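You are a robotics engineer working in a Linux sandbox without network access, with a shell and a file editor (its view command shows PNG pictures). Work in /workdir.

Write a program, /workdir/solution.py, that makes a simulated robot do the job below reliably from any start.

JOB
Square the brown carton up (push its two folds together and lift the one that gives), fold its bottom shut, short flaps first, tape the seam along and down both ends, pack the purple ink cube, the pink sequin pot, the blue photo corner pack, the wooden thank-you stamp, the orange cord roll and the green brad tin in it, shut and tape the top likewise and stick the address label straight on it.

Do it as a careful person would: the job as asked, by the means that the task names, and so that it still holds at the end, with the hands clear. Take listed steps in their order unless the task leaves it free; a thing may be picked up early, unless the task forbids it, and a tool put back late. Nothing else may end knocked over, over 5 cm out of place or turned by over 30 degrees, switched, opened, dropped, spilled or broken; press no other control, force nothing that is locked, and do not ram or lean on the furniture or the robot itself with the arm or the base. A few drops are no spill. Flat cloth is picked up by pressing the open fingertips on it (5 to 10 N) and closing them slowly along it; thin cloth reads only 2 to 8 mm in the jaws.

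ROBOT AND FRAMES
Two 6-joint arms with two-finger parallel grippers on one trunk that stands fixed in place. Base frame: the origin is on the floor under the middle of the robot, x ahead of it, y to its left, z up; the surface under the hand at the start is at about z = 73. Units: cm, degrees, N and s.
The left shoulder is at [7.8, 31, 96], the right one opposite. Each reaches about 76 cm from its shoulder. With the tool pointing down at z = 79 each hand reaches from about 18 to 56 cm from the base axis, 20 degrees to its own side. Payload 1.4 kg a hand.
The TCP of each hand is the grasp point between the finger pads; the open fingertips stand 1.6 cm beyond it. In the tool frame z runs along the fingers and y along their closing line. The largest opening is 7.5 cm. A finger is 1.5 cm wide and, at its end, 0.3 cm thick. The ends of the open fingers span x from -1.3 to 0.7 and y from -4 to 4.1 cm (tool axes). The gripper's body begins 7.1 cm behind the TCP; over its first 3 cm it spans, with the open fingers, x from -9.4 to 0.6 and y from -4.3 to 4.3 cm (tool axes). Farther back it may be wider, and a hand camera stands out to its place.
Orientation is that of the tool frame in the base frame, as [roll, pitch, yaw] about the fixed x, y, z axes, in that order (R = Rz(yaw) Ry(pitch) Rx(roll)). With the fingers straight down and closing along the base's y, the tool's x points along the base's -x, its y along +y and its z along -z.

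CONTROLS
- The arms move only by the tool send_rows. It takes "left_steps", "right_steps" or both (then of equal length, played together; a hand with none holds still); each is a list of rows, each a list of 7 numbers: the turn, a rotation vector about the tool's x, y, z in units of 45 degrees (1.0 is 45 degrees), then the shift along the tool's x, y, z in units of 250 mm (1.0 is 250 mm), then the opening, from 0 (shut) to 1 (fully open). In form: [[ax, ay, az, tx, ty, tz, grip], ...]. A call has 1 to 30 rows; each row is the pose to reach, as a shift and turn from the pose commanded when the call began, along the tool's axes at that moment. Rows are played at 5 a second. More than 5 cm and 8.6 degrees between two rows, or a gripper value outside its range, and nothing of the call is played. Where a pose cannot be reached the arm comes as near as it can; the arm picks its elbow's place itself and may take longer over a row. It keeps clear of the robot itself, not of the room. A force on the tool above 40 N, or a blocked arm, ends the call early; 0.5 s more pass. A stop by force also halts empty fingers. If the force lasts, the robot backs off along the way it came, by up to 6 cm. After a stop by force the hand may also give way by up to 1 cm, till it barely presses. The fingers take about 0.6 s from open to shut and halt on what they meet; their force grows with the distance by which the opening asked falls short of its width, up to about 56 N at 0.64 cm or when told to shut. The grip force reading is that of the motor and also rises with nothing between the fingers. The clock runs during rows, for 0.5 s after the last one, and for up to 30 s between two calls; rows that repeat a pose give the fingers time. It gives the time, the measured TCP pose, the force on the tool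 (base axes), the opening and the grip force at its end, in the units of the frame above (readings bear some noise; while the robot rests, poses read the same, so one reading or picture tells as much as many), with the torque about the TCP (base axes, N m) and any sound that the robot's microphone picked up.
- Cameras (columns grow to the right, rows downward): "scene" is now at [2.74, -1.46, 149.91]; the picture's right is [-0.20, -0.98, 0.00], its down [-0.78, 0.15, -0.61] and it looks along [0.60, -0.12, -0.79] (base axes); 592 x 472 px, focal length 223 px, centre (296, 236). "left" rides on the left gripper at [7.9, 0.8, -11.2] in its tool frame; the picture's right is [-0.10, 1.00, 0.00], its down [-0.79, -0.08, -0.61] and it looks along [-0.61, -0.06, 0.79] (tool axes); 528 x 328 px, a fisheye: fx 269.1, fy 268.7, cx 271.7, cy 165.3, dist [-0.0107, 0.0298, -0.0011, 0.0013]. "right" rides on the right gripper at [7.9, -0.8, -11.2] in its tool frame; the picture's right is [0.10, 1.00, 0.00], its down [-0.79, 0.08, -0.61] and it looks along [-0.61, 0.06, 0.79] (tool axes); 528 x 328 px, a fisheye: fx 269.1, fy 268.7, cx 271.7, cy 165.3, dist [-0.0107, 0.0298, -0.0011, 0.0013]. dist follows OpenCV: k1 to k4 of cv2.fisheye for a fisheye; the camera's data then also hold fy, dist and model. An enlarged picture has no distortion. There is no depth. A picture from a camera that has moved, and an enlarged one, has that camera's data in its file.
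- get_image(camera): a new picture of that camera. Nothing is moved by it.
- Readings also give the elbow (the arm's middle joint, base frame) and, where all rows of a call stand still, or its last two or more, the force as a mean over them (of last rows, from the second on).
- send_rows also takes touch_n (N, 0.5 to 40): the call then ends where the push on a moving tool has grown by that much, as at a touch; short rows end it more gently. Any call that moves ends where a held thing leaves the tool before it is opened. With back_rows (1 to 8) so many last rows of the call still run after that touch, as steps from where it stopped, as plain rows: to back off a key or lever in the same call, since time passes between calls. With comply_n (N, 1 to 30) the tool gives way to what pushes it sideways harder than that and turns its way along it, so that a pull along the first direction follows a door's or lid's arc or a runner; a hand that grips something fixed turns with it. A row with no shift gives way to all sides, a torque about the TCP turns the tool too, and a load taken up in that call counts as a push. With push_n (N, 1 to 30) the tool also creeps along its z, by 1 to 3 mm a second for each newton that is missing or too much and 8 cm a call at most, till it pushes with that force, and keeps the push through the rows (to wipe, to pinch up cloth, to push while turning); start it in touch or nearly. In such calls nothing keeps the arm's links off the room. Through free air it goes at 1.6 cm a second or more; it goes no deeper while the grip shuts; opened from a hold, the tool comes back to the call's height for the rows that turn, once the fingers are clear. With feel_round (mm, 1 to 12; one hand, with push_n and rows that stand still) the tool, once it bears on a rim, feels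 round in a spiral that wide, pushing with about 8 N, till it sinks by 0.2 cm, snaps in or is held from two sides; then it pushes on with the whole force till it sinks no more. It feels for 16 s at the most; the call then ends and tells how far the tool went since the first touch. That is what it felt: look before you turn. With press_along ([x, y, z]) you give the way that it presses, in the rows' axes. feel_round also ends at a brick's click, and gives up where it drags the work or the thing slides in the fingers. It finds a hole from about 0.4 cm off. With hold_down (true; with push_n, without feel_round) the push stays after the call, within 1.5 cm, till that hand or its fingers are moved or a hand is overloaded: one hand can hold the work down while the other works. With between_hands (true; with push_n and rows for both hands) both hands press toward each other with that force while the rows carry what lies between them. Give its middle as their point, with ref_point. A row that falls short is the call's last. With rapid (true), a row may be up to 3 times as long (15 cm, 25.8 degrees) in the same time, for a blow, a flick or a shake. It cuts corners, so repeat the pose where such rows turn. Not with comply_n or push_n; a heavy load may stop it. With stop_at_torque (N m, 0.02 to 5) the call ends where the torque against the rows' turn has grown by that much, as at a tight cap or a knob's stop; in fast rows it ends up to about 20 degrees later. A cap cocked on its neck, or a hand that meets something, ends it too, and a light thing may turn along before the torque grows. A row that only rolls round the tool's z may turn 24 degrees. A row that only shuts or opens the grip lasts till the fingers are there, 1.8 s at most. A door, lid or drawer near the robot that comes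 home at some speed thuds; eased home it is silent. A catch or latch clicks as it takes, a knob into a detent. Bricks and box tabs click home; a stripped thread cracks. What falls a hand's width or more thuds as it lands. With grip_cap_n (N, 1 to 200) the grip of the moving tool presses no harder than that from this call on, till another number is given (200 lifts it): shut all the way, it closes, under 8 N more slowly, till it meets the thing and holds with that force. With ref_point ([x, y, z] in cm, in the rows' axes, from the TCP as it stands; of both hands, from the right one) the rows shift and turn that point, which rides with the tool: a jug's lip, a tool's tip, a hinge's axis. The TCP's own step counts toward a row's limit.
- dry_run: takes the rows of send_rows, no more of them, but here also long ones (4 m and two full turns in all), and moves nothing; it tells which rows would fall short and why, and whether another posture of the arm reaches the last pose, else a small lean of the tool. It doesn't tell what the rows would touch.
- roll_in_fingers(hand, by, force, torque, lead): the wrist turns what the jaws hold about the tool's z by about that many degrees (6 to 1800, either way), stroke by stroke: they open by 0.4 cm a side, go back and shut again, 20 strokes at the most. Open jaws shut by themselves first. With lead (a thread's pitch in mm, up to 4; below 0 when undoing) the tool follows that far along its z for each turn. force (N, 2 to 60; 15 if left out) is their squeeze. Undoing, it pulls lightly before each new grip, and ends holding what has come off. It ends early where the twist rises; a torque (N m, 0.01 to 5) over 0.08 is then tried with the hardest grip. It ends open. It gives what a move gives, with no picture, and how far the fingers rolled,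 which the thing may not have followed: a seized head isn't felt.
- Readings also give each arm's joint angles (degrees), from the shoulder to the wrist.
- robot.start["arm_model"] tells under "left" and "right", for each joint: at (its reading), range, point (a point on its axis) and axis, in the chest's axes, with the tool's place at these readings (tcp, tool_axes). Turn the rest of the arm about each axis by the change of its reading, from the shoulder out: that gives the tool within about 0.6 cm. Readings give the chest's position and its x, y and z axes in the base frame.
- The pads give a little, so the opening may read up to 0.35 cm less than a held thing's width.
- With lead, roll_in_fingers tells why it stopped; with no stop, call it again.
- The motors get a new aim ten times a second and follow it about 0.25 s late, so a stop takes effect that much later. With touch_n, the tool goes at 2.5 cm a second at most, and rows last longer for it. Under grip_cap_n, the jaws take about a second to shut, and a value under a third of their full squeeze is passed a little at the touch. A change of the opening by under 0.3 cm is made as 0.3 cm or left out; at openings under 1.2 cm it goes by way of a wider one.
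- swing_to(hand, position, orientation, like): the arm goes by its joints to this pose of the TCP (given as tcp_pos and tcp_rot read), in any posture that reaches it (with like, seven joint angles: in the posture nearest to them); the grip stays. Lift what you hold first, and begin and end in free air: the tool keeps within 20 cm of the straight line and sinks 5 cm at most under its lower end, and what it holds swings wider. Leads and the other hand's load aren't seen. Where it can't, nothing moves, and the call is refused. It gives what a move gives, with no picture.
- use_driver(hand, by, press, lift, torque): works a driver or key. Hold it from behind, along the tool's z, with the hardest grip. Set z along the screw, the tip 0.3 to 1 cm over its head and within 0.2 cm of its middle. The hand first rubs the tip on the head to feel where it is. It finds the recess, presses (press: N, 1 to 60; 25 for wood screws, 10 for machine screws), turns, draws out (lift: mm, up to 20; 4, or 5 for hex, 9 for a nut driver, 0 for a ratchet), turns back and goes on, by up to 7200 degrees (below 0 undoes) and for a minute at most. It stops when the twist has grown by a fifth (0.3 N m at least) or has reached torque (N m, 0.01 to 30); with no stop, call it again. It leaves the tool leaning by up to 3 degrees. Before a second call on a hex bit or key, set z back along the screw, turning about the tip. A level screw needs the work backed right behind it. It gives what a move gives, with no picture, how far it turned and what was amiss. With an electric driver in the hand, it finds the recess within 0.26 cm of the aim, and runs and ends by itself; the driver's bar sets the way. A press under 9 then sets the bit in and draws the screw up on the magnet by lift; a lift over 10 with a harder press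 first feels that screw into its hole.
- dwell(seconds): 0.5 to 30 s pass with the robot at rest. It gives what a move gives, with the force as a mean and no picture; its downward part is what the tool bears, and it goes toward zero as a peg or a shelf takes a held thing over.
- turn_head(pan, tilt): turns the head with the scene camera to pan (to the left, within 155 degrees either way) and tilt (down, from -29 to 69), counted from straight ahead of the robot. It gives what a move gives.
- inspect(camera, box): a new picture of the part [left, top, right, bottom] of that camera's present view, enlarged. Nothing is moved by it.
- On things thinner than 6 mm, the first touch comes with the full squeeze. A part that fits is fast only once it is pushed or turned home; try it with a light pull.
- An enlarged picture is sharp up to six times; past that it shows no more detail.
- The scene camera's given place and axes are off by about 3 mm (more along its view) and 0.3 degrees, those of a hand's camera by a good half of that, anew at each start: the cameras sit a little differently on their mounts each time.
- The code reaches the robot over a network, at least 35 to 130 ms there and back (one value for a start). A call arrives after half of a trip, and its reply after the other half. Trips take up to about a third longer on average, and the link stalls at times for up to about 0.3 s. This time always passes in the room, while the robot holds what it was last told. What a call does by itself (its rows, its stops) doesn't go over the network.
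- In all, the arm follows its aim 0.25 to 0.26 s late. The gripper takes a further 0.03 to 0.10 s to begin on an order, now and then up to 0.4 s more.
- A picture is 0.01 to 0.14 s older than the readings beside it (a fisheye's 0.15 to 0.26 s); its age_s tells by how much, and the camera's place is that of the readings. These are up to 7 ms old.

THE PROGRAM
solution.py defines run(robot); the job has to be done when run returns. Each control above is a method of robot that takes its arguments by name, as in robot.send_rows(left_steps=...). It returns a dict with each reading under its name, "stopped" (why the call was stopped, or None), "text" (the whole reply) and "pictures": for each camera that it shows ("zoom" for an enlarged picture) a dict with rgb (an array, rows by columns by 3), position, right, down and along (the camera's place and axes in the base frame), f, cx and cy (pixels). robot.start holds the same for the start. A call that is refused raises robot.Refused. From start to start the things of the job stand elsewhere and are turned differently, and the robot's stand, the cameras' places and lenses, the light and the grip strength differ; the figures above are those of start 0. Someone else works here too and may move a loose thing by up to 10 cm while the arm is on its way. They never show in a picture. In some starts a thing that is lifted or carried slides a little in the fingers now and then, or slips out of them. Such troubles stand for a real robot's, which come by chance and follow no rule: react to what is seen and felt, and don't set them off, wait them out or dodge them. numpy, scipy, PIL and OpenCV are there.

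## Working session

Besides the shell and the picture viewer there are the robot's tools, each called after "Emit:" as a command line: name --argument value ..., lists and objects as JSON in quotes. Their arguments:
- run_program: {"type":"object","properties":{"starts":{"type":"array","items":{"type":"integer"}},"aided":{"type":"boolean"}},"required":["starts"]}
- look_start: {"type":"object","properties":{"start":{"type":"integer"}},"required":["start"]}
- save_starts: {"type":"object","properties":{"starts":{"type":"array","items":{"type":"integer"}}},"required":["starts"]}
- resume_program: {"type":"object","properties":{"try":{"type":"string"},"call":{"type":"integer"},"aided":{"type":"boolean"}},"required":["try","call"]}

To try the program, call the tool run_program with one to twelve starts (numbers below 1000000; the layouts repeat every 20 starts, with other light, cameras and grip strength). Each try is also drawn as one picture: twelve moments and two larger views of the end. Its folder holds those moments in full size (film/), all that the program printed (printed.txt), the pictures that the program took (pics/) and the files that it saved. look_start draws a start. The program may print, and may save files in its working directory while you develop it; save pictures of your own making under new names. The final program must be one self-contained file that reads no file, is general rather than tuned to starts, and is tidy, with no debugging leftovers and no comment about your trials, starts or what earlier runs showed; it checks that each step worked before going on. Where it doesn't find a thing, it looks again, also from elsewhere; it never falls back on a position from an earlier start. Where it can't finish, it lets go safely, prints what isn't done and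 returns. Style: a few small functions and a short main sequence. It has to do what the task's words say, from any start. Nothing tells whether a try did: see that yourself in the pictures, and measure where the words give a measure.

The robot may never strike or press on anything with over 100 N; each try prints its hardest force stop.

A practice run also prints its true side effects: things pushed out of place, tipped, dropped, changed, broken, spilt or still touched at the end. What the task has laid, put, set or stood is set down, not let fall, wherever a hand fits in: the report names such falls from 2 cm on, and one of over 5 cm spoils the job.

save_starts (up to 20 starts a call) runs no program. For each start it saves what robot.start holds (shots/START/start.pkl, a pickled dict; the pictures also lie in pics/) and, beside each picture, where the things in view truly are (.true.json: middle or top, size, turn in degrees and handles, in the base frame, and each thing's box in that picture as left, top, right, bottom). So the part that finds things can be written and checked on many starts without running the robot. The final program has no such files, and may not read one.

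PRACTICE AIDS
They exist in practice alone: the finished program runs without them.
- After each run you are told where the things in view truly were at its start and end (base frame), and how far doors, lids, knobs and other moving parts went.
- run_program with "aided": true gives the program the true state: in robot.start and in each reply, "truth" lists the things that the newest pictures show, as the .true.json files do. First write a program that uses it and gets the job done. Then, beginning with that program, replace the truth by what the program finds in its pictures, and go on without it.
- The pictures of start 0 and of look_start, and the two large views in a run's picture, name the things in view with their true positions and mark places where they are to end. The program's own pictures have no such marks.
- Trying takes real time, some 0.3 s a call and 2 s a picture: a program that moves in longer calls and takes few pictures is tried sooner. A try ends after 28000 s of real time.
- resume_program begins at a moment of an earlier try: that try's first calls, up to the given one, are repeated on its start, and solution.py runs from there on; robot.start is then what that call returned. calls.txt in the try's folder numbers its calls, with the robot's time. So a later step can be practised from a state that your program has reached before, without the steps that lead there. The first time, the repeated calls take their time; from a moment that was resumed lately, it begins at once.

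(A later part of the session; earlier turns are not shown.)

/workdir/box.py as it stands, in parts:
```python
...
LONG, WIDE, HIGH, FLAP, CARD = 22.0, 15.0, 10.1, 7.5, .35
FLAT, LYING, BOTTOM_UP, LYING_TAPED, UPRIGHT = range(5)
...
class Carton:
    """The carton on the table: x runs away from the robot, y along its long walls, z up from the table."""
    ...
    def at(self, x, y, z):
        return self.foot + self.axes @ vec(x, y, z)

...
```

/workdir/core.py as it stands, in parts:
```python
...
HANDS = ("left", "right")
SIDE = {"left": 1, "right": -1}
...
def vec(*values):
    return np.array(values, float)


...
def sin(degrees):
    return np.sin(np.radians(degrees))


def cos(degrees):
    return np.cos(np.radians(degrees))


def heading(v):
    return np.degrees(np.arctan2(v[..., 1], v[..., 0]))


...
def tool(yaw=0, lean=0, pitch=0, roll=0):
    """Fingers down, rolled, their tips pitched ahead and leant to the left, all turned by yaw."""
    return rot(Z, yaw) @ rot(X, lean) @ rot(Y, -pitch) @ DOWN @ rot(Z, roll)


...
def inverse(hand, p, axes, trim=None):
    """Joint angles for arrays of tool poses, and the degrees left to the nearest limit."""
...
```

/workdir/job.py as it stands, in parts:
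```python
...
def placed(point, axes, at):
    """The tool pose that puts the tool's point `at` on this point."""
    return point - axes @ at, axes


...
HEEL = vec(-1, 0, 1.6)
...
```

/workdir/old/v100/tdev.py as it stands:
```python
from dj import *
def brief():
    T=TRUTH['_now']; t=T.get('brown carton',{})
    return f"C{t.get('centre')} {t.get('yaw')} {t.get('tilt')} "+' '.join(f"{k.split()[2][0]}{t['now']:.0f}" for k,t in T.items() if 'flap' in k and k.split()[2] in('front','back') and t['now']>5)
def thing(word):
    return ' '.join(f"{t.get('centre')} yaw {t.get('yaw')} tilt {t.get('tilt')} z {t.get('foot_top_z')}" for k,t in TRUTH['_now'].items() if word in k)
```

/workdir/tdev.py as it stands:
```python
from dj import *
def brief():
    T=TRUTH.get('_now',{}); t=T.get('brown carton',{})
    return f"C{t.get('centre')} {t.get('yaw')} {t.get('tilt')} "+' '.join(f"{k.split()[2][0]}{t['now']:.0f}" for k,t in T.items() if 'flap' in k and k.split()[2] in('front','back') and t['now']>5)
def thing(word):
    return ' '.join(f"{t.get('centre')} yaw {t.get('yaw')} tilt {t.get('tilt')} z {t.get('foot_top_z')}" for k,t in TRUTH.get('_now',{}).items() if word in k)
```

```bash
cd /workdir && ls old old/* | head -60; grep -l "def fold_long\|def shut_long\|def close_long\|def roof" old/* old/*/* 2>/dev/null; cat off.py; cat cal.py
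```

```text
old/base.py
old/box.py
old/col.py
old/core.py
old/core_precal.py
old/dev.py
old/dj.py
old/e1.py
old/e10.py
old/e11.py
old/e12.py
old/e13.py
old/e14.py
old/e15.py
old/e2.py
old/e3.py
old/e4.py
old/e5.py
old/e6.py
old/e7.py
old/e8.py
old/e9.py
old/fit.py
old/g.py
old/g2.py
old/g3.py
old/g4.py
old/g5.py
old/g6.py
old/g7.py
old/h1.py
old/h2.py
old/h3.py
old/job.py
old/job_prepop.py
old/kin.py
old/lib0.py
old/s1.py
old/see.py
old/t2.py
old/tape.py
old/top.py
old/v1.py

old:
base.py
box.py
col.py
core.py
core_precal.py
dev.py
dj.py
e1.py
e10.py
e11.py
e12.py
e13.py
e14.py
e15.py
e2.py
old/job.py
old/job_prepop.py
old/v100/job.py
old/v101/job.py
"""offline reach check: python3 off.py [-v] [layouts]"""
import inspect,sys,builtins,pickle,re,os
os.environ['OMP_NUM_THREADS']='1'
src=open('solution.py').read(); G={}; exec(src,G); globals().update({k:v for k,v in G.items() if k!='__name__'})
LOG=[]; V='-v' in sys.argv
def note(*a):
    if not isinstance(a[0],str): return
    if a[0]=='easiest':
        if inspect.stack()[2].function=='best_grasp' and a[1]=='right': return
        if a[4]<5 or a[6]<.6 or V or inspect.stack()[2].function=='steady': LOG.append(f'{STAGE[0]}/{inspect.stack()[2].function}: easiest {a[1][0]} {str(a[2]).replace('np.float64','')} m{a[4]:.0f} g{a[6]:.1f}')
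    elif a[0]=='aside' and a[4]>15: LOG.append(f'{STAGE[0]}: aside {a[1:]}')
    elif a[0]=='TIGHT way' and a[3] not in (0,23) and a[2]<0: LOG.append(f'{STAGE[0]}: tight {a[1]} {a[2]:.1f} @{a[3]}')
WORST={}; N=[0]
def stage(n): N[0]+=1; STAGE[0]=f'{N[0]}{n}'
class FakeArms(Arms):
    def __init__(s):
        s.aim={h:forward(h,PARK[h])[:2] for h in HANDS}; s.grip=dict.fromkeys(HANDS,1.); s.load=dict.fromkeys(HANDS,()); s.reading={'text':''}; s.n=0
    def call(s,name,**k): return {'stopped':None,'text':''}
    def pose(s,h):
        f=sys._getframe(1)
        while f and f.f_code.co_name not in('meet_folds','press_top','go'): f=f.f_back
        p,R=s.aim[h]
        if f and f.f_code.co_name=='meet_folds' and h=='right' and 'free' in f.f_locals: s.n+=1; return p-J.carton.axes@Y*(.7 if s.n>12 else 0),R
        if f and f.f_code.co_name=='press_top' and 'push' in f.f_locals and h=='left': return f.f_locals['p'],f.f_locals['axes']
        if f and f.f_code.co_name=='go' and 'pose' in f.f_locals: return f.f_locals['p'],f.f_locals['axes']
        return p,R
    def opening(s,h): return 2.2
    def heard(s,x): return 1
    def force(s,h):
        f=sys._getframe(1); n=f.f_code.co_name
        if n=='press_top': return Z*f.f_locals['push']*1.2
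        if n=='squeeze': return Y*SIDE[h]*(9 if f.f_locals['depth']>.3 else 0)
        if n=='pop_open': return -Y*6
        if n=='carry_open': return Z*6
        if n=='lean_over': return Z*7
        if n=='fold_long_flaps' and 'flap' in f.f_locals and 'angle' in f.f_locals: return f.f_locals['flap']*np.interp(f.f_locals['angle'], (0, 10, 25, 60, 90), (3, 9, 9, 1, -1))
        return np.zeros(3)
    def touch_down(s,h,at,reach=3): s.shift(**{h:-.9*Z}); return s.point(h,at)[2]
def check_rows(rows):
    B={}; Q={}; who=[f.function for f in inspect.stack()[2:6] if f.function not in('shift','jaws','track','settle','travel','go','squeeze')][0]; st=STAGE[0]+'/'+who
    for h in HANDS:
        r=rows.get(h,[(*A.aim[h],A.grip[h])]); q,m=inverse(h,np.array([x[0] for x in r]),np.array([x[1] for x in r]))
        if h in rows:
            k=(st,h[0]+' margin'); i=m.argmin()
            if m[i]<WORST.get(k,(2,))[0]: WORST[k]=(m[i],r[i][0].round(),q[i].round())
        B[h]=balls(h,q,r[-1][2]); Q[h]=q
        if h in rows:
            bl=J.room.blocks(); g=clearance(*balls(h,q,r[-1][2]),bl); k=(st,h[0]+' room'); i=g.argmin()
            if g[i]<WORST.get(k,(.3,))[0] and who!='take_gun': WORST[k]=(g[i],r[i][0].round(),int(np.argmin([clearance(*balls(h,q[i],r[-1][2]),[b]) for b in bl])))
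    D=np.linalg.norm(B['left'][0][:,:,None]-B['right'][0][:,None],axis=-1)-B['left'][1][:,None]-B['right'][1]
    dg=9
    if len(A.load['right'])==4:
        p,R,_=forward('right',Q['right']); gp=np.array([in_hand(vec(3.7+2.8*cos(a),.85+2.8*sin(a),2.85),J.gun_grip) for a in range(0,360,45)]+[in_hand(vec(x,y,2.85),J.gun_grip) for x,y in((13.5,-4.5),(11,-3),(-10,-1.7),(-14,-1.7))])
        gp=p[:,None]+np.einsum('tij,kj->tki',R,gp); dg=(np.linalg.norm(B['left'][0][:,:,None]-gp[:,None],axis=-1)-B['left'][1][:,None]-3).min()
    for nm,d,lim in (('arms',min(D[:,-8:].min(),D[:,:,-8:].min()),4.5),('hands',D.min(),3),('gun',dg,2)):
        k=(st,nm)
        if d<WORST.get(k,(lim,))[0]: WORST[k]=(d,A.aim['left'][0].round(),A.aim['right'][0].round())
class FakeEye:
    def look(s,p): return J.pic
class Fake(Job):
    def __init__(s): s.tries=0
    def look_round(s): pass
    def see_carton(s,g,reach): return g[0]
    def locate_gun(s): return s.room.gun
def locate_item(job,item,guess):
    job.neighbours=[]
    if guess is not job.room.tray[0]: return vec(*guess,0)
    t=[t for k,t in job.truth.items() if item.name.split()[0] in k and 'size' in t][0]; yaw=t['yaw']+90*(t['size'][0]>t['size'][1]+.3)
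    return vec(*t['centre'][:2],wrap(yaw,180),.4)
def calibrate(job):
    marks=landmarks(job)
    for h in HANDS:
        for q in survey_postures(job,h,marks): job.travel(h,forward(h,q)[:2],1)
        job.park(h)
def fhl(job,axes): return job.arms.point('left',TIP)+axes@X*(LABEL[0]-PINCHED),axes
def lab(job):
    lay_label(job,take_label(job)); press_label(job)
for k in ('state','show','brief','wall_angle','keep','thing','true_roller'): G[k]=lambda *a,**k:''
G.update(extra=lambda r:[],note=note,check_rows=check_rows,stage=stage,locate_item=locate_item,calibrate=calibrate if '-c' in sys.argv else lambda j:0,hand_view=lambda *a:0,find_held_label=fhl,
   find_label=lambda p,g,s,f=find_label:J.room.label if hasattr(J,'room') else f(p,g,s),seam_is_taped=lambda j:True,left_behind=lambda j:[])
_fi=find_item; G['find_item']=lambda pic,item,place,spread,*a,**k:(vec(*place),1) if spread==4 else _fi(pic,item,place,spread,*a)
Roller.look=lambda s:0
def one(i):
    global J,A
    d=pickle.load(open(f'rooms/r{i}.pkl','rb')); J=Fake(); J.arms=A=FakeArms(); J.room=Room(d['pic']); J.truth=d['truth']; J.pic=d['pic']; J.eye=FakeEye(); J.gun_home=J.gun_stand=J.room.gun
    J.carton,fit=find_carton(d['pic'],Carton(J.room.edge+18,-17,0,FLAT),18,J.room.warmth)
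    LOG.clear(); WORST.clear(); N[0]=0; out=[f'== layout {i} edge {J.room.edge} flat {J.carton.foot[:2]} {J.carton.yaw:.0f} fit {fit:.2f}']
    for name,f in STEPS:
        stage(f.__name__)
        try: (lab if f is stick_label else f)(J)
        except Failed as e: LOG.append(f'{name}: FAILED {e}'); break
    out+=['   '+l for l in LOG]+['   '+' '.join(map(str,(*k,round(v[0],1),*v[1:]))) for k,v in WORST.items()]
    return '\n'.join(out)
from multiprocessing import Pool
with Pool(2) as p:
    for o in p.imap(one,[int(a) for a in sys.argv[1:] if a.isdigit()] or range(20)): print(o,flush=True)
from label import *


# ---------------------------------------------------------------- learning where the hands truly are

GRAIN = .15
Mark = collections.namedtuple("Mark", "point axes patch doubt")


def flattened(picture, middle, axes, half):
    """What the picture shows of a rectangle in the plane of the axes' x and y."""
    x, y = (np.arange(-int(size / GRAIN), int(size / GRAIN) + 1) * GRAIN for size in half)
    pixels = project(picture, middle + x[:, None] * axes[:, 0] + y[:, None, None] * axes[:, 1])
    return np.sqrt(np.float32(cv2.remap(cv2.GaussianBlur(picture["rgb"], (0, 0), .7), np.float32(pixels), None, cv2.INTER_LINEAR)))


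def landmarks(job):
    """Telling patches of the card, the label, the flat carton and the items, as the head camera sees them."""
    room, marks = job.room, []

    def mark(picture, point, axes, doubt):
        marks.append(Mark(point, axes, flattened(picture, point, axes, (2, 2)), doubt * unit(point - picture["position"])))

    middle, _, axes, _ = room.card
    for middle, axes, half, count, doubt in ((middle - 2 * axes @ X, axes[:, [1, 2, 0]], (19, 12), 24, .7), (*room.label, (5.7, 3.8), 8, .15),
                                             (job.carton.at(0, -7.5, 1), job.carton.axes, (13.5, 19.5), 10, .4)):
        picture = job.eye.look(corners(middle, vec(*half, 0) + 3, axes))
        green = flattened(picture, middle, axes, half)[..., 1].copy()
        for pixel in cv2.goodFeaturesToTrack(green, count, .02, 17, blockSize=9)[:, 0]:
            mark(picture, middle + axes[:, :2] @ (pixel * GRAIN - half), axes, doubt)
    picture = job.eye.look(corners(room.tray[0], (14, 14, 3)))
    for item in ITEMS:
        (x, y, *_), _ = find_item(picture, item, room.tray[0], 11)
        mark(picture, vec(x, y, TABLE + .4 + item.size[2]), np.eye(3), .15)
    return marks


def sighting(picture, mark, doubt):
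    """The pixel that shows the mark, within `doubt` radians of where it is expected, or None."""
    sight = mark.point - picture["position"]
    if unit(sight) @ picture["along"] < .5 or abs(unit(sight) @ mark.axes[:, 2]) < .35:
        return None
    reach = 2 + doubt * np.linalg.norm(sight)
    likeness = cv2.matchTemplate(flattened(picture, mark.point, mark.axes, (reach, reach)), mark.patch, cv2.TM_CCOEFF_NORMED)
    _, best, _, place = cv2.minMaxLoc(likeness)
    return project(picture, mark.point + mark.axes[:, :2] @ (vec(*place) - len(likeness) // 2) * GRAIN) if best > .72 else None


def survey_postures(job, hand, marks):
    """Very different postures near the work, in which the hand's camera faces many marks."""
    q = np.random.default_rng(0).uniform((-25, 5, 30, -10, 25, -108), (68, 80, 130, 80, 150, 108), (30000, 6))
    p, axes, _ = forward(hand, q)
    near = (np.abs(p - (job.room.edge / 2 + 29, -8 + 12 * SIDE[hand], TABLE + 15)) < (12, 20, 7)).all(1)
    q, p, axes = q[near], p[near], axes[near]
    sights = unit(np.array([mark.point for mark in marks]) - (p + axes @ vec(7.9, 0, -11.2))[:, None]) @ axes
    facing = (sights @ unit(vec(-.45, 0, .89)) > .72) & (sights @ vec(-.79, 0, -.61) < .3)
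    good = (facing.sum(1) > 11) & (inverse(hand, p, axes)[1] > 8) & (clearance(*balls(hand, q, 1), job.blocks()) > 5)
    q, chosen = q[good], [0]
    for _ in range(12):
        chosen.append(np.argmax(np.linalg.norm((q[:, None] - q[chosen]) * (1, 1, 1, 1, 1, .6), axis=-1).min(1)))
    return sorted(q[chosen[1:]], key=lambda q: q[5])


def fit_trim(hand, views, marks):
    """The trim that makes the hand camera's views (pose as read, picture) agree with the marks."""
    q = np.array([inverse(hand, *pose, AS_READ)[0] for pose, _ in views])
    camera, spread = carried(views[0][1], views[0][0], (0, np.eye(3))), vec(*[1] * 3, *[4] * 3, *[1.5] * 3, *[.17] * 6)
    points, doubts = (np.array([getattr(mark, name) for mark in marks]) for name in ("point", "doubt"))
    unknowns = np.zeros(15 + len(marks))

    def mounts(unknowns):
        (p, axes, _), error = forward(hand, q, unknowns[:9] * spread[:9]), unknowns[9:15] * spread[9:]
        return p + axes @ error[:3], axes @ Rotation.from_rotvec(error[3:], degrees=True).as_matrix()

    def misses(unknowns):
        p, axes = mounts(unknowns)
        seen = np.einsum("ni,nij->nj", (points + doubts * unknowns[15:, None])[which] - p[view], axes[view])
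        return project(camera, seen) - pixels

    def errors(unknowns):
        miss = misses(unknowns)
        return np.r_[(miss / (1 + (miss ** 2).sum(1, keepdims=True) / (doubt * 50) ** 2) ** .45).ravel() / 1.5, unknowns]

    for doubt in (.2, .08, .04):
        pictures = [carried(picture, pose, mount) for (pose, picture), *mount in zip(views, *mounts(unknowns))]
        found = [(i, j, pixel) for i, picture in enumerate(pictures) for j, mark in enumerate(marks)
                 if (pixel := sighting(picture, mark, doubt)) is not None]
        if len(found) < 30:
            raise Failed(f"the {hand} camera does not see the table")
        view, which, pixels = map(np.array, zip(*found))
        unknowns = optimize.least_squares(errors, unknowns, max_nfev=30).x
    note("trim", hand, unknowns[:15] * spread, len(found), "good", np.bincount(view, np.linalg.norm(misses(unknowns), axis=1) < 2.5), np.median(np.linalg.norm(misses(unknowns), axis=1)))
    return unknowns[:9] * spread[:9]


def calibrate(job):
    """The joints read some degrees wrong: find out by how much, from what the hands' cameras see."""
    arms, marks = job.arms, landmarks(job)
    for hand in HANDS:
        views = []
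        for q in survey_postures(job, hand, marks):
            job.travel(hand, forward(hand, q)[:2], 1)
            arms.call("dwell", seconds=.5)
            views.append((arms.read_pose(hand), arms.call("get_image", camera=hand)["pictures"][hand]))
        trim = fit_trim(hand, views, marks)
        arms.aim[hand], TRIM[hand] = retrimmed(hand, arms.aim[hand], TRIM[hand], trim), trim
        job.park(hand)
```

```bash
cd /workdir && mkdir -p old/v103 && cp core.py cam.py see.py box.py job.py tape.py items.py label.py cal.py main.py solution.py old/v103/ && cat > k1.py <<'E'
from tdev import *
def pose(carton,hand,angle,axes,above=0,y=2.5):
    slope=min(26,90-angle)
    x=(WIDE+CARD)/2-FLAP*sin(angle)+2.1*cos(slope); z=carton.top+FLAP*cos(angle)-2.1*sin(slope)+above
    return placed(carton.at(SIDE[hand]*x,SIDE[hand]*y,z),axes,HEEL)
for name,(x,y,yaw) in dict(near=(41,-15.5,0),near2=(41,-15.5,-8),mid=(43.2,-15.1,6),far=(46.5,-14.5,15),far0=(46.5,-14.5,0),tape=(42,-18.5,37)).items():
  for st in (BOTTOM_UP,UPRIGHT):
    c=Carton(x,y,yaw,st)
    for hand in HANDS:
        out=[]
        for lean in (32,40,48,56):
            row=[]
            for roll in ((150,160,168,180,192,200,210) if hand=='left' else (-30,-20,-12,0,12,20,30)):
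                axes=tool(yaw,-SIDE[hand]*lean,0,roll)
                P=[pose(c,hand,a,axes,ab) for a,ab in((-10,3),(30,0),(90,0))]
                q,m=inverse(hand,np.array([p[0] for p in P]),np.array([p[1] for p in P]))
                row.append(round(m.min()))
            out.append(f'{lean}:{row}')
        print(name,st,hand,*out)
E
python3 k1.py; sed -n '/def fold_long/,/^def /p' old/job.py | head -50
```

```text
near 2 left 32:[-64, -58, -54, -49, -45, -43, -51] 40:[-39, -33, -29, -24, -31, -39, -50] 48:[-13, -8, -4, -16, -28, -37, -47] 56:[13, 8, 0, -12, -25, -33, -44]
near 2 right 32:[13, 13, 13, 13, 13, 13, 13] 40:[14, 14, 14, 14, 14, 14, 14] 48:[13, 14, 14, 14, 14, 14, 14] 56:[12, 12, 12, 12, 13, 13, 13]
near 4 left 32:[-32, -26, -23, -19, -32, -40, -51] 40:[-8, -2, -6, -18, -31, -39, -50] 48:[15, 5, -4, -16, -28, -37, -47] 56:[18, 8, 0, -12, -25, -33, -44]
near 4 right 32:[30, 30, 30, 30, 30, 30, 30] 40:[31, 31, 31, 31, 31, 31, 31] 48:[31, 31, 31, 31, 31, 31, 31] 56:[29, 30, 30, 30, 30, 30, 30]
near2 2 left 32:[-85, -80, -76, -71, -68, -66, -65] 40:[-63, -58, -55, -50, -47, -48, -59] 48:[-42, -37, -33, -29, -38, -46, -57] 56:[-19, -14, -11, -22, -35, -43, -54]
near2 2 right 32:[19, 19, 19, 19, 20, 20, 20] 40:[22, 22, 22, 22, 23, 23, 23] 48:[25, 25, 25, 25, 25, 25, 25] 56:[27, 27, 27, 27, 27, 27, 27]
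near2 4 left 32:[-54, -49, -45, -41, -40, -49, -59] 40:[-33, -28, -25, -27, -40, -48, -59] 48:[-13, -8, -13, -25, -38, -46, -57] 56:[7, -2, -10, -22, -35, -43, -54]
near2 4 right 32:[37, 37, 37, 37, 37, 37, 37] 40:[40, 40, 40, 40, 40, 40, 40] 48:[41, 40, 40, 40, 40, 40, 40] 56:[32, 32, 32, 32, 32, 32, 32]
mid 2 left 32:[-62, -57, -53, -47, -42, -40, -46] 40:[-35, -30, -26, -20, -26, -34, -45] 48:[-8, -3, 1, -11, -24, -32, -42] 56:[19, 13, 5, -8, -20, -28, -39]
mid 2 right 32:[8, 8, 8, 8, 8, 8, 8] 40:[7, 7, 7, 7, 8, 8, 8] 48:[5, 6, 6, 6, 6, 6, 7] 56:[2, 3, 3, 3, 3, 4, 4]
mid 4 left 32:[-30, -25, -21, -15, -27, -36, -46] 40:[-4, 1, -1, -13, -26, -34, -45] 48:[20, 9, 1, -11, -24, -32, -42] 56:[23, 13, 5, -8, -20, -28, -39]
mid 4 right 32:[25, 25, 25, 25, 25, 25, 25] 40:[24, 24, 24, 24, 24, 24, 25] 48:[22, 22, 22, 23, 23, 23, 23] 56:[19, 19, 19, 19, 20, 20, 20]
far 2 left 32:[-61, -56, -51, -45, -40, -37, -39] 40:[-32, -26, -22, -16, -19, -27, -38] 48:[-3, 3, 7, -4, -16, -25, -35] 56:[27, 20, 12, -1, -13, -21, -32]
far 2 right 32:[-2, -2, -2, -2, -2, -2, -2] 40:[-5, -5, -5, -5, -4, -4, -4] 48:[-9, -8, -8, -8, -8, -7, -7] 56:[-14, -13, -13, -13, -12, -12, -11]
far 4 left 32:[-30, -24, -20, -14, -20, -29, -39] 40:[-1, 5, 6, -6, -19, -27, -38] 48:[26, 16, 8, -4, -16, -25, -35] 56:[30, 20, 12, -1, -13, -21, -32]
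far 4 right 32:[15, 15, 15, 15, 15, 15, 15] 40:[12, 12, 12, 12, 12, 12, 12] 48:[8, 8, 8, 8, 8, 8, 9] 56:[2, 2, 2, 3, 3, 3, 4]
far0 2 left 32:[-100, -94, -91, -86, -82, -80, -79] 40:[-77, -71, -67, -63, -59, -57, -56] 48:[-53, -48, -44, -39, -36, -41, -52] 56:[-29, -24, -20, -17, -29, -38, -48]
far0 2 right 32:[12, 12, 12, 12, 12, 13, 13] 40:[14, 14, 14, 14, 14, 14, 14] 48:[14, 14, 14, 15, 15, 15, 15] 56:[14, 14, 14, 14, 15, 15, 15]
far0 4 left 32:[-70, -64, -61, -56, -52, -51, -55] 40:[-47, -42, -39, -34, -35, -43, -54] 48:[-25, -20, -17, -20, -33, -41, -52] 56:[-3, 1, -5, -17, -29, -38, -48]
far0 4 right 32:[29, 29, 29, 29, 29, 29, 30] 40:[30, 30, 30, 30, 31, 31, 31] 48:[31, 31, 31, 31, 31, 32, 32] 56:[31, 31, 31, 31, 31, 31, 31]
tape 2 left 32:[-7, -2, 3, 10, 9, 1, -10] 40:[28, 34, 33, 21, 9, 1, -9] 48:[52, 42, 34, 22, 10, 2, -9] 56:[53, 43, 35, 23, 11, 3, -8]
tape 2 right 32:[-19, -19, -19, -19, -19, -19, -19] 40:[-26, -26, -26, -26, -26, -26, -25] 48:[-33, -33, -33, -33, -32, -32, -32] 56:[-40, -40, -40, -43, -43, -42, -42]
tape 4 left 32:[27, 33, 33, 21, 9, 1, -10] 40:[51, 41, 33, 21, 9, 1, -9] 48:[52, 42, 34, 22, 10, 2, -9] 56:[53, 43, 35, 23, 11, 3, -8]
tape 4 right 32:[-2, -2, -2, -2, -2, -2, -2] 40:[-9, -9, -9, -9, -9, -9, -9] 48:[-16, -16, -16, -16, -16, -16, -15] 56:[-24, -24, -24, -24, -24, -25, -24]
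def fold_long_flaps(job, carton):
    """Fold both long flaps down by the fingers' sloping sides, and leave the left finger lying across the seam."""
    arms, blocks = job.arms, job.room.blocks()
    tips = {"left": HEEL, "right": CORNER}
    axes = {"left": tool(carton.yaw, -48), "right": tool(carton.yaw, 40, 40)}

    def poses(angle, above=0):
        overhang, slope = np.interp(angle, (0, 30, 64), (3, 2.8, 1.3)), min(26, 90 - angle)
        x = (WIDE + CARD) / 2 - FLAP * sin(angle) + overhang * cos(slope)
        z = carton.rim + .3 + FLAP * cos(angle) - overhang * sin(slope) + above
        return {hand: placed(carton.at(-SIDE[hand] * x, SIDE[hand] * 3.5, z), axes[hand], tips[hand]) for hand in HANDS}

    arms.travel({hand: (*pose, 0) for hand, pose in poses(0, 4).items()}, blocks + carton.blocks())
    offsets = {hand: np.zeros(3) for hand in HANDS}
    arms.track(poses(0, 1.5), tips, offsets)
    for angle in (0, 5, 10, 15, 20, 26, 33, 41, 50, 59, 68, 76, 83, 88, 90):
        arms.track(poses(angle), tips, offsets)
        if angle > 85 and angle % 10 == 0 and angle not in range(100, 135): note(angle, arms.force("left"), arms.force("right"), offsets["left"], offsets["right"]); state()
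        if max(np.linalg.norm(arms.force(hand)) for hand in HANDS) > 22:
            if angle < 80:
                raise Failed("the long flaps do not fold")
            break
```

```bash
cd /workdir && cat > k1.py <<'E'
from tdev import *
def pose(carton,hand,angle,axes,above=0,y=2.5):
    slope=min(26,90-angle)
    x=(WIDE+CARD)/2-FLAP*sin(angle)+2.1*cos(slope); z=carton.top+FLAP*cos(angle)-2.1*sin(slope)+above
    return placed(carton.at(SIDE[hand]*x,SIDE[hand]*y,z),axes,HEEL)
def slopes(hand,lean,pitch,roll):
    A=tool(0,-SIDE[hand]*lean,pitch,roll); out=[]
    for v in ((-.9,0,-1.9),(-4.5,0,-4.9),(-8.4,0,-6.8),(-8.4,4.3,-8.7),(-8.4,-4.3,-8.7)):
        w=A@vec(*v); out.append(round(heading(vec(-SIDE[hand]*w[0],w[2]))))
    return out
print('left now',slopes('left',48,0,168),'right now',slopes('right',0,4,0))
for o in ((56,0,168),(56,0,160),(56,0,150),(48,0,156),(52,0,162)): print('left',o,slopes('left',*o))
for o in ((48,0,-12),(48,8,-12),(48,8,-24),(48,16,-24),(56,8,-12),(56,16,-24),(40,8,-24)): print('right',o,slopes('right',*o))
def margin(c,hand,lean,pitch,roll):
    axes=tool(c.yaw,-SIDE[hand]*lean,pitch,roll)
    P=[pose(c,hand,a,axes,ab) for a,ab in((-10,2),(30,0),(90,0))]
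    return round(inverse(hand,np.array([p[0] for p in P]),np.array([p[1] for p in P]))[1].min())
for x,y in ((41,-15.5),(41,-12),(41,-19),(43.2,-15.1),(46.5,-14.5),(46.5,-11),(46.5,-18)):
  for yaw in (0,5,10,15,20):
    c=Carton(x,y,yaw,BOTTOM_UP)
    print(x,y,yaw,'L',[margin(c,'left',*o) for o in ((48,0,168),(52,0,162),(56,0,160))],'R',[margin(c,'right',*o) for o in ((48,0,-12),(48,8,-24),(48,16,-24),(56,16,-24))])
E
python3 k1.py
```

```text
left now [58, 42, 35, 54, 24] right now [69, 51, 43, 50, 50]
left (56, 0, 168) [54, 39, 33, 53, 17]
left (56, 0, 160) [57, 44, 38, 59, 23]
left (56, 0, 150) [62, 50, 45, 66, 29]
left (48, 0, 156) [62, 48, 43, 62, 30]
left (52, 0, 162) [58, 44, 38, 58, 24]
right (48, 0, -12) [58, 42, 35, 54, 24]
right (48, 8, -12) [68, 50, 42, 61, 31]
right (48, 8, -24) [71, 56, 49, 68, 38]
right (48, 16, -24) [81, 64, 57, 75, 46]
right (56, 8, -12) [65, 46, 39, 60, 24]
right (56, 16, -24) [80, 61, 54, 74, 41]
right (40, 8, -24) [73, 58, 51, 69, 42]
41 -15.5 0 L [-4, 4, 8] R [16, 26, 37, 33]
41 -15.5 5 L [2, 10, 14] R [9, 19, 30, 30]
41 -15.5 10 L [7, 15, 19] R [3, 12, 22, 20]
41 -15.5 15 L [12, 20, 23] R [-3, 5, 15, 11]
41 -15.5 20 L [17, 24, 28] R [-9, -1, 8, 3]
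41 -12 0 L [-7, 0, 4] R [24, 35, 45, 36]
41 -12 5 L [-1, 6, 10] R [17, 28, 39, 33]
41 -12 10 L [4, 12, 15] R [10, 20, 32, 31]
41 -12 15 L [9, 17, 20] R [3, 13, 24, 22]
41 -12 20 L [14, 21, 25] R [-3, 6, 17, 12]
41 -19 0 L [-16, -6, 6] R [8, 18, 28, 27]
41 -19 5 L [1, 12, 16] R [2, 11, 21, 17]
41 -19 10 L [10, 18, 21] R [-4, 4, 13, 9]
41 -19 15 L [15, 22, 26] R [-9, -1, 7, 1]
41 -19 20 L [20, 27, 30] R [-14, -7, 1, -6]
43.2 -15.1 0 L [-15, -6, 6] R [17, 28, 39, 33]
43.2 -15.1 5 L [0, 8, 12] R [9, 20, 32, 31]
43.2 -15.1 10 L [5, 13, 17] R [3, 13, 24, 22]
43.2 -15.1 15 L [11, 18, 22] R [-4, 6, 17, 13]
43.2 -15.1 20 L [15, 23, 26] R [-10, -1, 9, 4]
46.5 -14.5 0 L [-40, -31, -20] R [17, 29, 42, 34]
46.5 -14.5 5 L [-22, -12, 0] R [9, 21, 34, 32]
46.5 -14.5 10 L [-5, 6, 15] R [1, 13, 26, 25]
46.5 -14.5 15 L [8, 16, 20] R [-6, 5, 18, 14]
46.5 -14.5 20 L [13, 21, 24] R [-13, -2, 10, 4]
46.5 -11 0 L [-27, -19, -8] R [24, 37, 45, 37]
46.5 -11 5 L [-9, 1, 6] R [16, 29, 42, 34]
46.5 -11 10 L [0, 7, 11] R [8, 21, 34, 32]
46.5 -11 15 L [5, 13, 17] R [0, 12, 26, 25]
46.5 -11 20 L [10, 18, 21] R [-8, 4, 17, 14]
46.5 -18 0 L [-55, -45, -34] R [10, 22, 34, 32]
46.5 -18 5 L [-37, -27, -15] R [2, 14, 26, 25]
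46.5 -18 10 L [-20, -9, 4] R [-5, 6, 18, 15]
46.5 -18 15 L [-4, 7, 21] R [-12, -1, 10, 5]
46.5 -18 20 L [11, 23, 27] R [-18, -8, 2, -4]
```

```bash
cd /workdir && sed -n 360,389p runs/103_start1/log.txt | cut -c1-200; sed -n '/def fold_long/,/^def /p' old/v101/job.py | head -45; awk '/==== hold_and_tape|==== long|==== fold_long/{f=1} f' runs/101_start5/log.txt | head -24 | cut -c1-200
```

```text
[609] ==== fold_long_flaps wall 2649 cpu 53
[609] easiest right (8, -4) margin 12.0 gap 16.9
[614] (-10, -10) [-0.1 -0.5  0.4] [-0.4  0.   1. ] [-0.  -0.1  0.1] [-0.   0.1  0.1] C[48.5, -13.3, 78.2] -54.0 90 b90
[615] (-4, -4) [ 0.8  0.5 -0.3] [-1.4  0.8 -0.3] [-0.   0.  -0.3] [-0.1  0.1 -0.2] C[48.5, -13.3, 78.2] -54.0 90 b90
[616] (1, 1) [ 0.8 -0.9 -0.3] [-1.7  0.6 -0.6] [ 0.1 -0.  -0.3] [-0.1 -0.   0. ] C[48.5, -13.3, 78.2] -54.0 90 f90
[617] (6, 6) [ 1.2 -1.2 -0.4] [-2.9  0.8  0.6] [ 0.2 -0.1  0.1] [-0.3 -0.   0.1] C[48.5, -13.3, 78.2] -54.0 90 b90
[618] (11, 11) [ 2.2 -1.7 -0.4] [-4.6 -0.2  1.8] [ 0.4 -0.1  0.2] [-0.5 -0.   0.2] C[48.5, -13.3, 78.2] -54.0 90 b7 b90
[619] (16, 17) [ 2.  -0.4  2.8] [-4.3  0.7  3.5] [ 0.5 -0.   0.3] [-0.6 -0.   0.2] C[48.5, -13.3, 78.2] -54.0 90 b12 f7 b90
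[620] (21, 23) [3.6 2.1 4.9] [-5.2 -0.4  6.6] [ 0.5 -0.   0.4] [-0.5 -0.   0.3] C[48.5, -13.3, 78.2] -54.0 90 b18 f11 b90
[621] (25, 29) [3.9 1.7 4. ] [-2.4  0.3  8.2] [0.4 0.  0.4] [ 0. -0.  0.] C[48.5, -13.3, 78.2] -54.0 90 b29 f16 b90
[622] (27, 35) [3.5 5.  6.2] [-3.3 -1.1  5.2] [-0.1  0.   0.3] [ 0.3 -0.1 -0.1] C[48.5, -13.3, 78.2] -54.0 90 b37 f22 b90
[623] (28, 41) [2.1 7.2 8.1] [-3.6 -0.3  4.6] [-0.1 -0.1  0.2] [ 0.2 -0.2 -0. ] C[48.6, -13.4, 78.2] -54.0 90 b42 f24 b90
[624] (28, 47) [2.1 5.1 7.3] [-2.4 -1.6  4.7] [-0.1 -0.2  0.2] [-0.  0. -0.] C[48.6, -13.4, 78.2] -54.0 90 b45 f24 b90
[625] (28, 53) [1.7 4.4 9. ] [-4.9  1.1  2.6] [-0.1 -0.3  0.2] [-0.4  0.3 -0. ] C[48.7, -13.5, 78.2] -54.0 90 b47 f24 b90
[626] (29, 59) [1.1 5.5 8.8] [-6.3  0.2  4.8] [-0.1 -0.3  0.2] [-0.7  0.3  0.2] C[48.7, -13.5, 78.2] -54.0 90 b49 f25 b90
[627] (32, 65) [2.4 1.4 8.4] [-6.7  1.1  4.7] [-0.1 -0.3  0.3] [-0.6  0.3  0.2] C[48.7, -13.5, 78.2] -54.0 90 b56 f28 b90
[628] (38, 70) [ 3.2 -0.3  5.5] [-8.2  2.2  4.8] [-0.2 -0.3  0.4] [-0.3  0.2  0. ] C[48.8, -13.4, 78.2] -54.0 90 b65 f34 b90
[629] (45, 74) [ 0.8 -0.4  6.5] [-5.2  2.2  5.4] [-0.3 -0.2  0.2] [-0.1  0.1  0.2] C[48.9, -13.3, 78.2] -53.0 90 b68 f43 b90
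[630] (53, 78) [ 1.  -1.9  5.7] [-7.4  2.6  5.5] [-0.4 -0.2  0.2] [-0.   0.1  0.1] C[48.9, -13.3, 78.2] -53.0 90 b74 f52 b90
[631] (62, 82) [ 1.4 -0.7  6.1] [-3.5  0.3  5.6] [ 0.2 -0.1  0.2] [ 0.2 -0.   0. ] C[48.9, -13.1, 78.2] -52.0 90 b80 f59 b90
[632] (71, 85) [ 1.8 -1.6  5.8] [-2.9  1.   5.3] [ 0.  -0.1  0. ] [ 0.3 -0.  -0.1] C[48.9, -13.1, 78.2] -52.0 90 b85 f72 b90
[633] (80, 88) [ 1.3 -1.6  5.4] [-0.2 -0.3  5.3] [ 0.  -0.1 -0. ] [ 0.4 -0.1 -0.2] C[48.9, -13.1, 78.2] -52.0 90 b90 f82 b90
[634] (87, 90) [1.8 1.6 8.4] [-0.1  0.3  6. ] [ 0.  -0.1  0.2] [ 0.4 -0.1 -0. ] C[48.9, -13.1, 78.2] -52.0 90 b90 f87
[635] (90, 90) [2.1 1.7 8.9] [0.8 0.  7.8] [ 0.  -0.1  0.2] [ 0.3 -0.1 -0.1] C[48.9, -13.1, 78.2] -52.0 90 b90 f90
[637] back [0.  0.7 1.1] [3.1 0.9 2.8] C[48.9, -13.1, 78.2] -52.0 90 b80 f75 b90
[638] back [ 0.5 -0.6 -0.3] [-0.5  1.  -0.4] C[48.9, -13.1, 78.2] -52.0 90 b55 f58 b90
[639] back [-1.   1.4 -1. ] [ 0.   0.5 -1.4] C[48.9, -13.1, 78.2] -52.0 90 b53 f53 b90
[643]  C[48.9, -13.1, 78.2] yaw-52 tilt90 btf=53 w 87.5
[643] carton (4, 280) [ 42.6 -18.3] 37.9 skew 3.1 fit [75. 64.] moved [ 0.6 -0.   1. ] err [-0.3 -0.5 -0.1]
[644] ==== hold_and_tape wall 2804 cpu 55
def fold_long_flaps(job):
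    """Fold both long flaps down by the fingers' sloping sides, and leave the fingers lying across the seam."""
    arms, carton = job.arms, job.carton

    def pose(hand, angle, axes, above=0):
        slope = min(26 if hand == "left" else 50, 90 - angle)
        x = (WIDE + CARD) / 2 - FLAP * sin(angle) + 2.1 * cos(slope)
        z = carton.top + FLAP * cos(angle) - 2.1 * sin(slope) + above
        return placed(carton.at(SIDE[hand] * x, SIDE[hand] * 2.5, z), axes, HEEL)

    def right(lean, pitch):
        return [pose("right", angle, tool(carton.yaw, lean, pitch), 3) for angle in (-10, 90)]

    axes = {"left": tool(carton.yaw, -48, 0, 168), "right": tool(carton.yaw, *easiest(
        "right", ((0, 8, 16), range(-8, 13, 4)), right, 0, job.room.blocks(), lambda lean, pitch: 2.5 * abs(pitch + 4) - lean))}

    def poses(angle, above=0):
        lead = np.interp(angle, (15, 35, 70, 90), (0, 4, 4, 0))
        return {hand: pose(hand, angle + lead * (hand == "right"), axes[hand], above) for hand in HANDS}

    for hand, goal in poses(-10, 3).items():
        job.travel(hand, goal, 0)
    tips, offsets = dict.fromkeys(HANDS, HEEL), dict.fromkeys(HANDS, np.zeros(3))
    arms.track(poses(-10, 1.5), tips, offsets)
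    for angle in (-10, -4, 1, 6, 11, 16, 21, 27, 34, 41, 47, 53, 60, 68, 76, 83, 88, 90):
        before = dict(offsets)
        arms.track(poses(angle), tips, offsets)
        for hand in HANDS:
            if angle > (55 if hand == "left" else 0):
                x, _, z = (arms.point(hand, HEEL) - carton.at(0, 0, carton.top)) @ carton.axes
                reached = min(angle, max(40, heading(vec(z, (WIDE + CARD) / 2 - SIDE[hand] * x))))
                flap = carton.axes @ vec(-SIDE[hand] * sin(reached), 0, cos(reached))
                excess = arms.force(hand) @ flap - np.interp(angle, (0, 10, 25, 60, 90), (5, 11, 11, 4, 2))
                outward = (offsets[hand] - before[hand]) @ flap
                offsets[hand] = offsets[hand] + flap * (min(max(outward, excess / 14), .5) - outward)
        note(angle, *[arms.force(h) @ carton.axes for h in HANDS], *[(arms.point(h, HEEL) - poses(angle)[h][0] - axes[h] @ HEEL) @ carton.axes for h in HANDS], brief())
        if max(np.linalg.norm(arms.force(hand)) for hand in HANDS) > 25:
            if angle < 80:
                raise Failed("the long flaps do not fold")
            break
    job.carton = carton.folded(SHUT)
```

```bash
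cd /workdir && grep -h -B1 "roller seen" runs/10[0-3]_start*/log.txt | grep -v "^--" | cut -c1-150; awk '/==== tape/{f=1} f' runs/103_start1/log.txt | sed -n 1,62p | cut -c1-150
```

```text
[262] pose [-0.7  0.1  0.1  1.   0.3  1.4] 84.8
[262] roller seen [ -0.7 -14.3   2.4] true [  0.2 -14.8   2. ]
[329] pose [-1.3  0.1  0.4 -0.5 -1.7  0.9] 84.1
[329] roller seen [ -0.2 -14.9   2.2] true [  0.6 -15.5   1.8]
[254] pose [-1.3 -0.3  0.3  2.9  0.3  0.8] 79.8
[254] roller seen [ -1.  -14.    2.8] true [ -2.1 -14.1   2.5]
[323] pose [-0.7 -0.9 -0.4  3.   0.4  0.4] 78.1
[323] roller seen [ -0.1 -15.1   2.1] true [  0.3 -15.    2.4]
[275] pose [-0.7  0.2  0.   0.1  0.6  0.7] 84.0
[275] roller seen [ -0.5 -14.3   2.4] true [ -0.3 -15.1   2.2]
[672] pose [-0.4 -0.1 -0.3  0.6  1.2  0.6] 80.4
[672] roller seen [ -0.6 -14.6   1.9] true [ -0.5 -15.1   1.9]
[272] pose [-1.1 -0.6 -0.1  2.6  0.7  0.4] 81.1
[272] roller seen [ -1.1 -14.1   2.2] true [ -0.7 -14.5   2.1]
[275] pose [ 0.3 -0.8 -0.9  1.7  1.4  0.9] 74.4
[275] roller seen [ -0.4 -15.4   1.8] true [  0.1 -14.9   2.7]
[346] pose [ 1.2 -1.  -0.6 -2.2 -6.9 -2.8] 60.2
[346] roller seen [  2.1 -18.4   1.5] true [  1.8 -15.2   3.4]
[271] ==== tape wall 1109 cpu 24
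[271] TIGHT way right 0.9 23
[274] -15 2 err [-0.  -0.1  0.3] true [ -0.3 -15.1   2.2] F [-2. -1.  1.] C[38.7, -21.7, 85.6] -44.0 90 f9
[275] pose [-0.7  0.2  0.   0.1  0.6  0.7] 84.0
[275] roller seen [ -0.5 -14.3   2.4] true [ -0.3 -15.1   2.2]
[276] -15 -4.8 err [0.  0.1 0. ] true [  0.3 -15.8  -5.1] F [ 1. -2.  1.] C[38.7, -21.7, 85.6] -44.0 90 f9
[277] -14 -4.8 err [ 0.1  0.  -0.1] true [  0.3 -15.1  -5.3] F [ 0.  1. -0.] C[38.7, -21.7, 85.6] -44.0 90 f9
[278] -12.6 -4.8 err [-0.2  0.8  0.2] true [ -0.1 -13.   -5. ] F [ 2. -5.  1.] C[38.7, -21.7, 85.6] -44.0 90 f9
[279] -12.6 -4.8 err [-0.2  1.2 -0.1] true [ -0.  -12.9  -5.2] F [-0. -4. -1.] heard: rip C[38.7, -21.7, 85.6] -44.0 90 f9
[280] -12.6 -4.8 err [-0.   0.3 -0.2] true [  0.2 -12.9  -5.4] F [ 1. -9.  2.] C[38.7, -21.7, 85.6] -44.0 90 f9
[281] -12.6 -4.0 err [-0.   0.3 -0.3] true [  0.2 -13.1  -4.8] F [ 1. -6. -1.] C[38.7, -21.7, 85.6] -44.0 90 f9
[282] -12.6 -3.2 err [ 0.1  0.3 -0.2] true [  0.4 -13.   -3.9] F [-0. -5. -1.] heard: rip C[38.7, -21.7, 85.6] -44.0 90 f9
[283] -12.6 -2.4 err [0.1 0.3 0. ] true [  0.3 -13.   -2.9] F [-1. -5. -2.] C[38.7, -21.7, 85.6] -44.0 90 f9
[284] -12.6 -1.6 err [-0.   0.3 -0. ] true [  0.1 -12.8  -2. ] F [ 0. -5. -2.] C[38.7, -21.7, 85.6] -44.0 90 f9
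[285] -12.6 -0.8 err [-0.   0.3  0.1] true [  0.2 -12.8  -1. ] F [-1. -3. -1.] heard: rip C[38.7, -21.7, 85.6] -44.0 90 f9
[286] -12.6 0 err [0.1 0.  0.1] true [  0.1 -13.   -0.4] F [-1. -1. -1.] C[38.7, -21.7, 85.6] -44.0 90 f9
[287] -12.6 2.8 err [0.1 0.7 0.3] true [  0.1 -12.    2.8] F [-2.  2. -2.] C[38.7, -21.7, 85.6] -44.0 90 f9
[288] -9.8 2.8 err [-0.3  0.7  0.1] true [ 0.  -9.2  2.4] F [ 0. -3.  2.] C[38.7, -21.7, 85.6] -44.0 90 f9
[289] -9.8 1.2 err [ 0.1 -0.   0.2] true [ 0.3 -9.7  1.1] F [-1. -2.  6.] heard: rip C[38.7, -21.7, 85.6] -44.0 90 f9
[290] -9.8 1.2 err [ 0.1 -0.2  0. ] true [ 0.4 -9.8  1.1] F [ 2. -2. 10.] C[38.7, -21.7, 85.6] -44.0 90 f9
[291] -8.6 1.2 err [-0.1  0.5  0.1] true [ 0.2 -8.1  1.2] F [ 2. -3.  9.] heard: rip C[38.7, -21.7, 85.6] -44.0 90 f9
[292] -7.2 1.2 err [-0.1  0.4  0. ] true [ 0.  -6.6  1.2] F [ 1. -2. 10.] C[38.7, -21.7, 85.6] -44.0 90 f9
[293] -5.8 1.2 err [-0.   0.2  0. ] true [ 0.2 -5.3  1.2] F [ 1. -3. 10.] heard: rip C[38.7, -21.7, 85.6] -44.0 90 f9
[294] -4.4 1.2 err [ 0.  -0.1  0. ] true [ 0.3 -4.3  1.2] F [ 0. -2. 11.] C[38.7, -21.7, 85.6] -44.0 90 f9
[295] -3.0 1.2 err [0.  0.  0.1] true [ 0.2 -2.8  1.2] F [ 1. -4. 10.] heard: rip C[38.7, -21.7, 85.6] -44.0 90 f9
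[296] -1.6 1.2 err [-0.  -0.2  0.1] true [ 0.2 -1.6  1.2] F [ 0. -3. 11.] heard: rip C[38.7, -21.7, 85.6] -44.0 90 f9
[297] easiest left (6, -110, 20, -120) margin 18.0 gap 0.9
[297] TIGHT way left -2.6 23
[303] press 0 [5.2 6.6 1. ] [-0.5 -0.1  1.8] C[38.7, -21.7, 85.6] -44.0 90 b90 f90
[304] press 7.0 [5.1 6.6 0.7] [ 1.9  1.7 10.9] C[38.7, -21.7, 85.6] -44.0 90 b90 f90
[305] press 12.0 [5.1 6.6 0.5] [-3.3  3.  15.4] C[38.7, -21.7, 85.6] -44.0 90 b90 f90
[306] press 13.8 [5.1 6.7 0.5] [-2.7  1.8 16.4] C[38.7, -21.7, 85.6] -44.0 90 b90 f90
[307] -0.6 1.2 err [0.1 0.9 0.1] true [0.4 0.5 1.1] F [-1. -1. 12.] heard: rip C[38.7, -21.7, 85.6] -44.0 90 b9
[308] 0.6 1.2 err [0.3 0.2 0.2] true [0.6 1.  1.2] F [-0. -2. 12.] C[38.7, -21.7, 85.6] -44.0 90 b9
[309] 1.8 1.2 err [ 0.6 -0.5  0.2] true [0.8 1.4 1.2] F [ 0. -1. 12.] C[38.7, -21.7, 85.6] -44.0 90 b9
[310] 3.0 1.2 err [ 0.4 -0.9  0.3] true [0.9 2.1 1.2] F [-1. -1. 10.] heard: rip C[38.7, -21.7, 85.6] -44.0 90 b9
[311] 4.2 1.2 err [ 0.3 -0.4  0.4] true [0.6 3.5 1.3] F [-0. -0. 11.] C[38.7, -21.7, 85.6] -44.0 90 b9
[312] 5.4 1.2 err [ 0.2 -0.3  0.4] true [0.6 4.8 1.3] F [ 2. -1.  8.] heard: rip C[38.7, -21.7, 85.6] -44.0 90 b9
[313] 6.6 1.2 err [ 0.2 -0.1  0.5] true [0.4 6.  1.2] F [ 1.  1. 10.] heard: rip C[38.7, -21.7, 85.6] -44.0 90 b9
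[314] 7.8 1.2 err [ 0.1 -0.1  0.5] true [0.3 7.2 1.2] F [ 0.  0. 11.] C[38.7, -21.7, 85.6] -44.0 90 b9
[315] 9.0 1.2 err [-0.1 -0.1  0.5] true [0.2 8.2 1.3] F [-1. -2.  9.] heard: rip C[38.7, -21.7, 85.6] -44.0 90 b9
[316] 10.2 1.2 err [-0.2 -0.3  0.5] true [-0.1  9.   1.3] F [-0. -1. 10.] C[38.7, -21.7, 85.6] -44.0 90 b9
[317] 10.8 1.2 err [-0.6 -0.6  0.6] true [-0.2  9.6  1.2] F [-0. -2.  2.] heard: rip C[38.7, -21.7, 85.6] -44.0 90 b9
[318] 11.5 2.2 err [-0.2  0.   0.1] true [ 0.1 11.   1.6] F [-1. -2. -1.] C[38.7, -21.7, 85.6] -44.0 90 b9
[319] 14 2 err [-0.2 -0.  -0.2] true [ 0.  13.4  1.1] F [-1. -1.  0.] C[38.7, -21.7, 85.6] -44.0 90 b9
[320] 14 -0.7 err [-0.2  0.   0.1] true [ 0.1 13.6 -1.3] F [-0.  1.  2.] C[38.7, -21.7, 85.6] -44.0 90 b9
[321] 12.6 -0.7 err [-0.3 -0.2 -0. ] true [ 0.1 12.3 -1.7] F [1. 5. 0.] heard: rip C[38.7, -21.7, 85.6] -44.0 90 b9
[322] 12.6 -0.7 err [-0.3 -0.4 -0.1] true [ 0.2 12.3 -1.7] F [-3.  6. -1.] C[38.7, -21.8, 85.6] -44.0 90 b9
[323] 12.6 -1.4 err [-0.1 -0.5  0.2] true [ 0.4 12.2 -2.2] F [-2.  6.  1.] heard: rip C[38.7, -21.8, 85.6] -44.0 90 b9
[324] 12.6 -2.1 err [-0.  -0.5  0.1] true [ 0.4 12.3 -2.9] F [-0.  6.  1.] C[38.7, -21.8, 85.6] -44.0 90 b9
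[325] 12.6 -2.8 err [-0.1 -0.5  0.1] true [ 0.4 12.1 -3.6] F [1. 4. 2.] C[38.7, -21.8, 85.6] -44.0 90 b9
[326] 12.6 -3.5 err [-0.1 -0.5  0.1] true [ 0.4 12.2 -4.4] F [1. 5. 2.] heard: rip C[38.7, -21.8, 85.6] -44.0 90 b9
[327] 12.6 -4.2 err [-0.1 -0.5 -0.1] true [ 0.6 12.3 -5.2] F [0. 5. 2.] C[38.7, -21.8, 85.6] -44.0 90 b9
[328] 12.6 -4.9 err [ 0.  -0.4  0. ] true [ 0.6 12.3 -5.8] F [-0.  6.  2.] C[38.7, -21.8, 85.6] -44.0 90 b9
[329] SOUND heard: snap
[329] 12.6 -4.9 err [ 0.1 -0.7  0.1] true [ 0.6 12.3 -5.8] F [ 1.  5. -2.] heard: snap C[39.0, -21.9, 85.7] -43.0 90 b9
[330] 13.1 -4.9 err [ 0.6  0.1 -0.3] true [ 1.  13.3 -6.1] F [-1. -0. -1.] C[39.0, -21.9, 85.6] -43.0 90 b9
[331] 15.6 -4.9 err [0.4 0.2 0.1] true [ 1.  15.5 -5.7] F [-2. -1. -0.] C[39.0, -21.9, 85.7] -43.0 90 b9
[332] 15.6 4 err [-0.1 -0.  -0.2] true [ 0.4 15.4  3. ] F [-0. -1. -1.] C[39.0, -21.9, 85.7] -43.0 90 b9
[342]  C[39.0, -22.0, 85.6] yaw-43 tilt90 fbf=90 w 90.0
[342] carton (2, 280) [ 44.1 -16.8] 47.1 skew -2.9 fit [75. 76.] moved [ 0.1 -0.1  1.6] err [-0.2 -0.4  0.1]
[343] tape seen [8.5 8.4 8.3 8.4 8.4 8.4 8.4 8.5 8.3 8.4 8.4 8.4 8.4 8.4 8.3 8.2 8.4 8.4 8.2 8.4 8.3 3.8 4.2 4.5]
```

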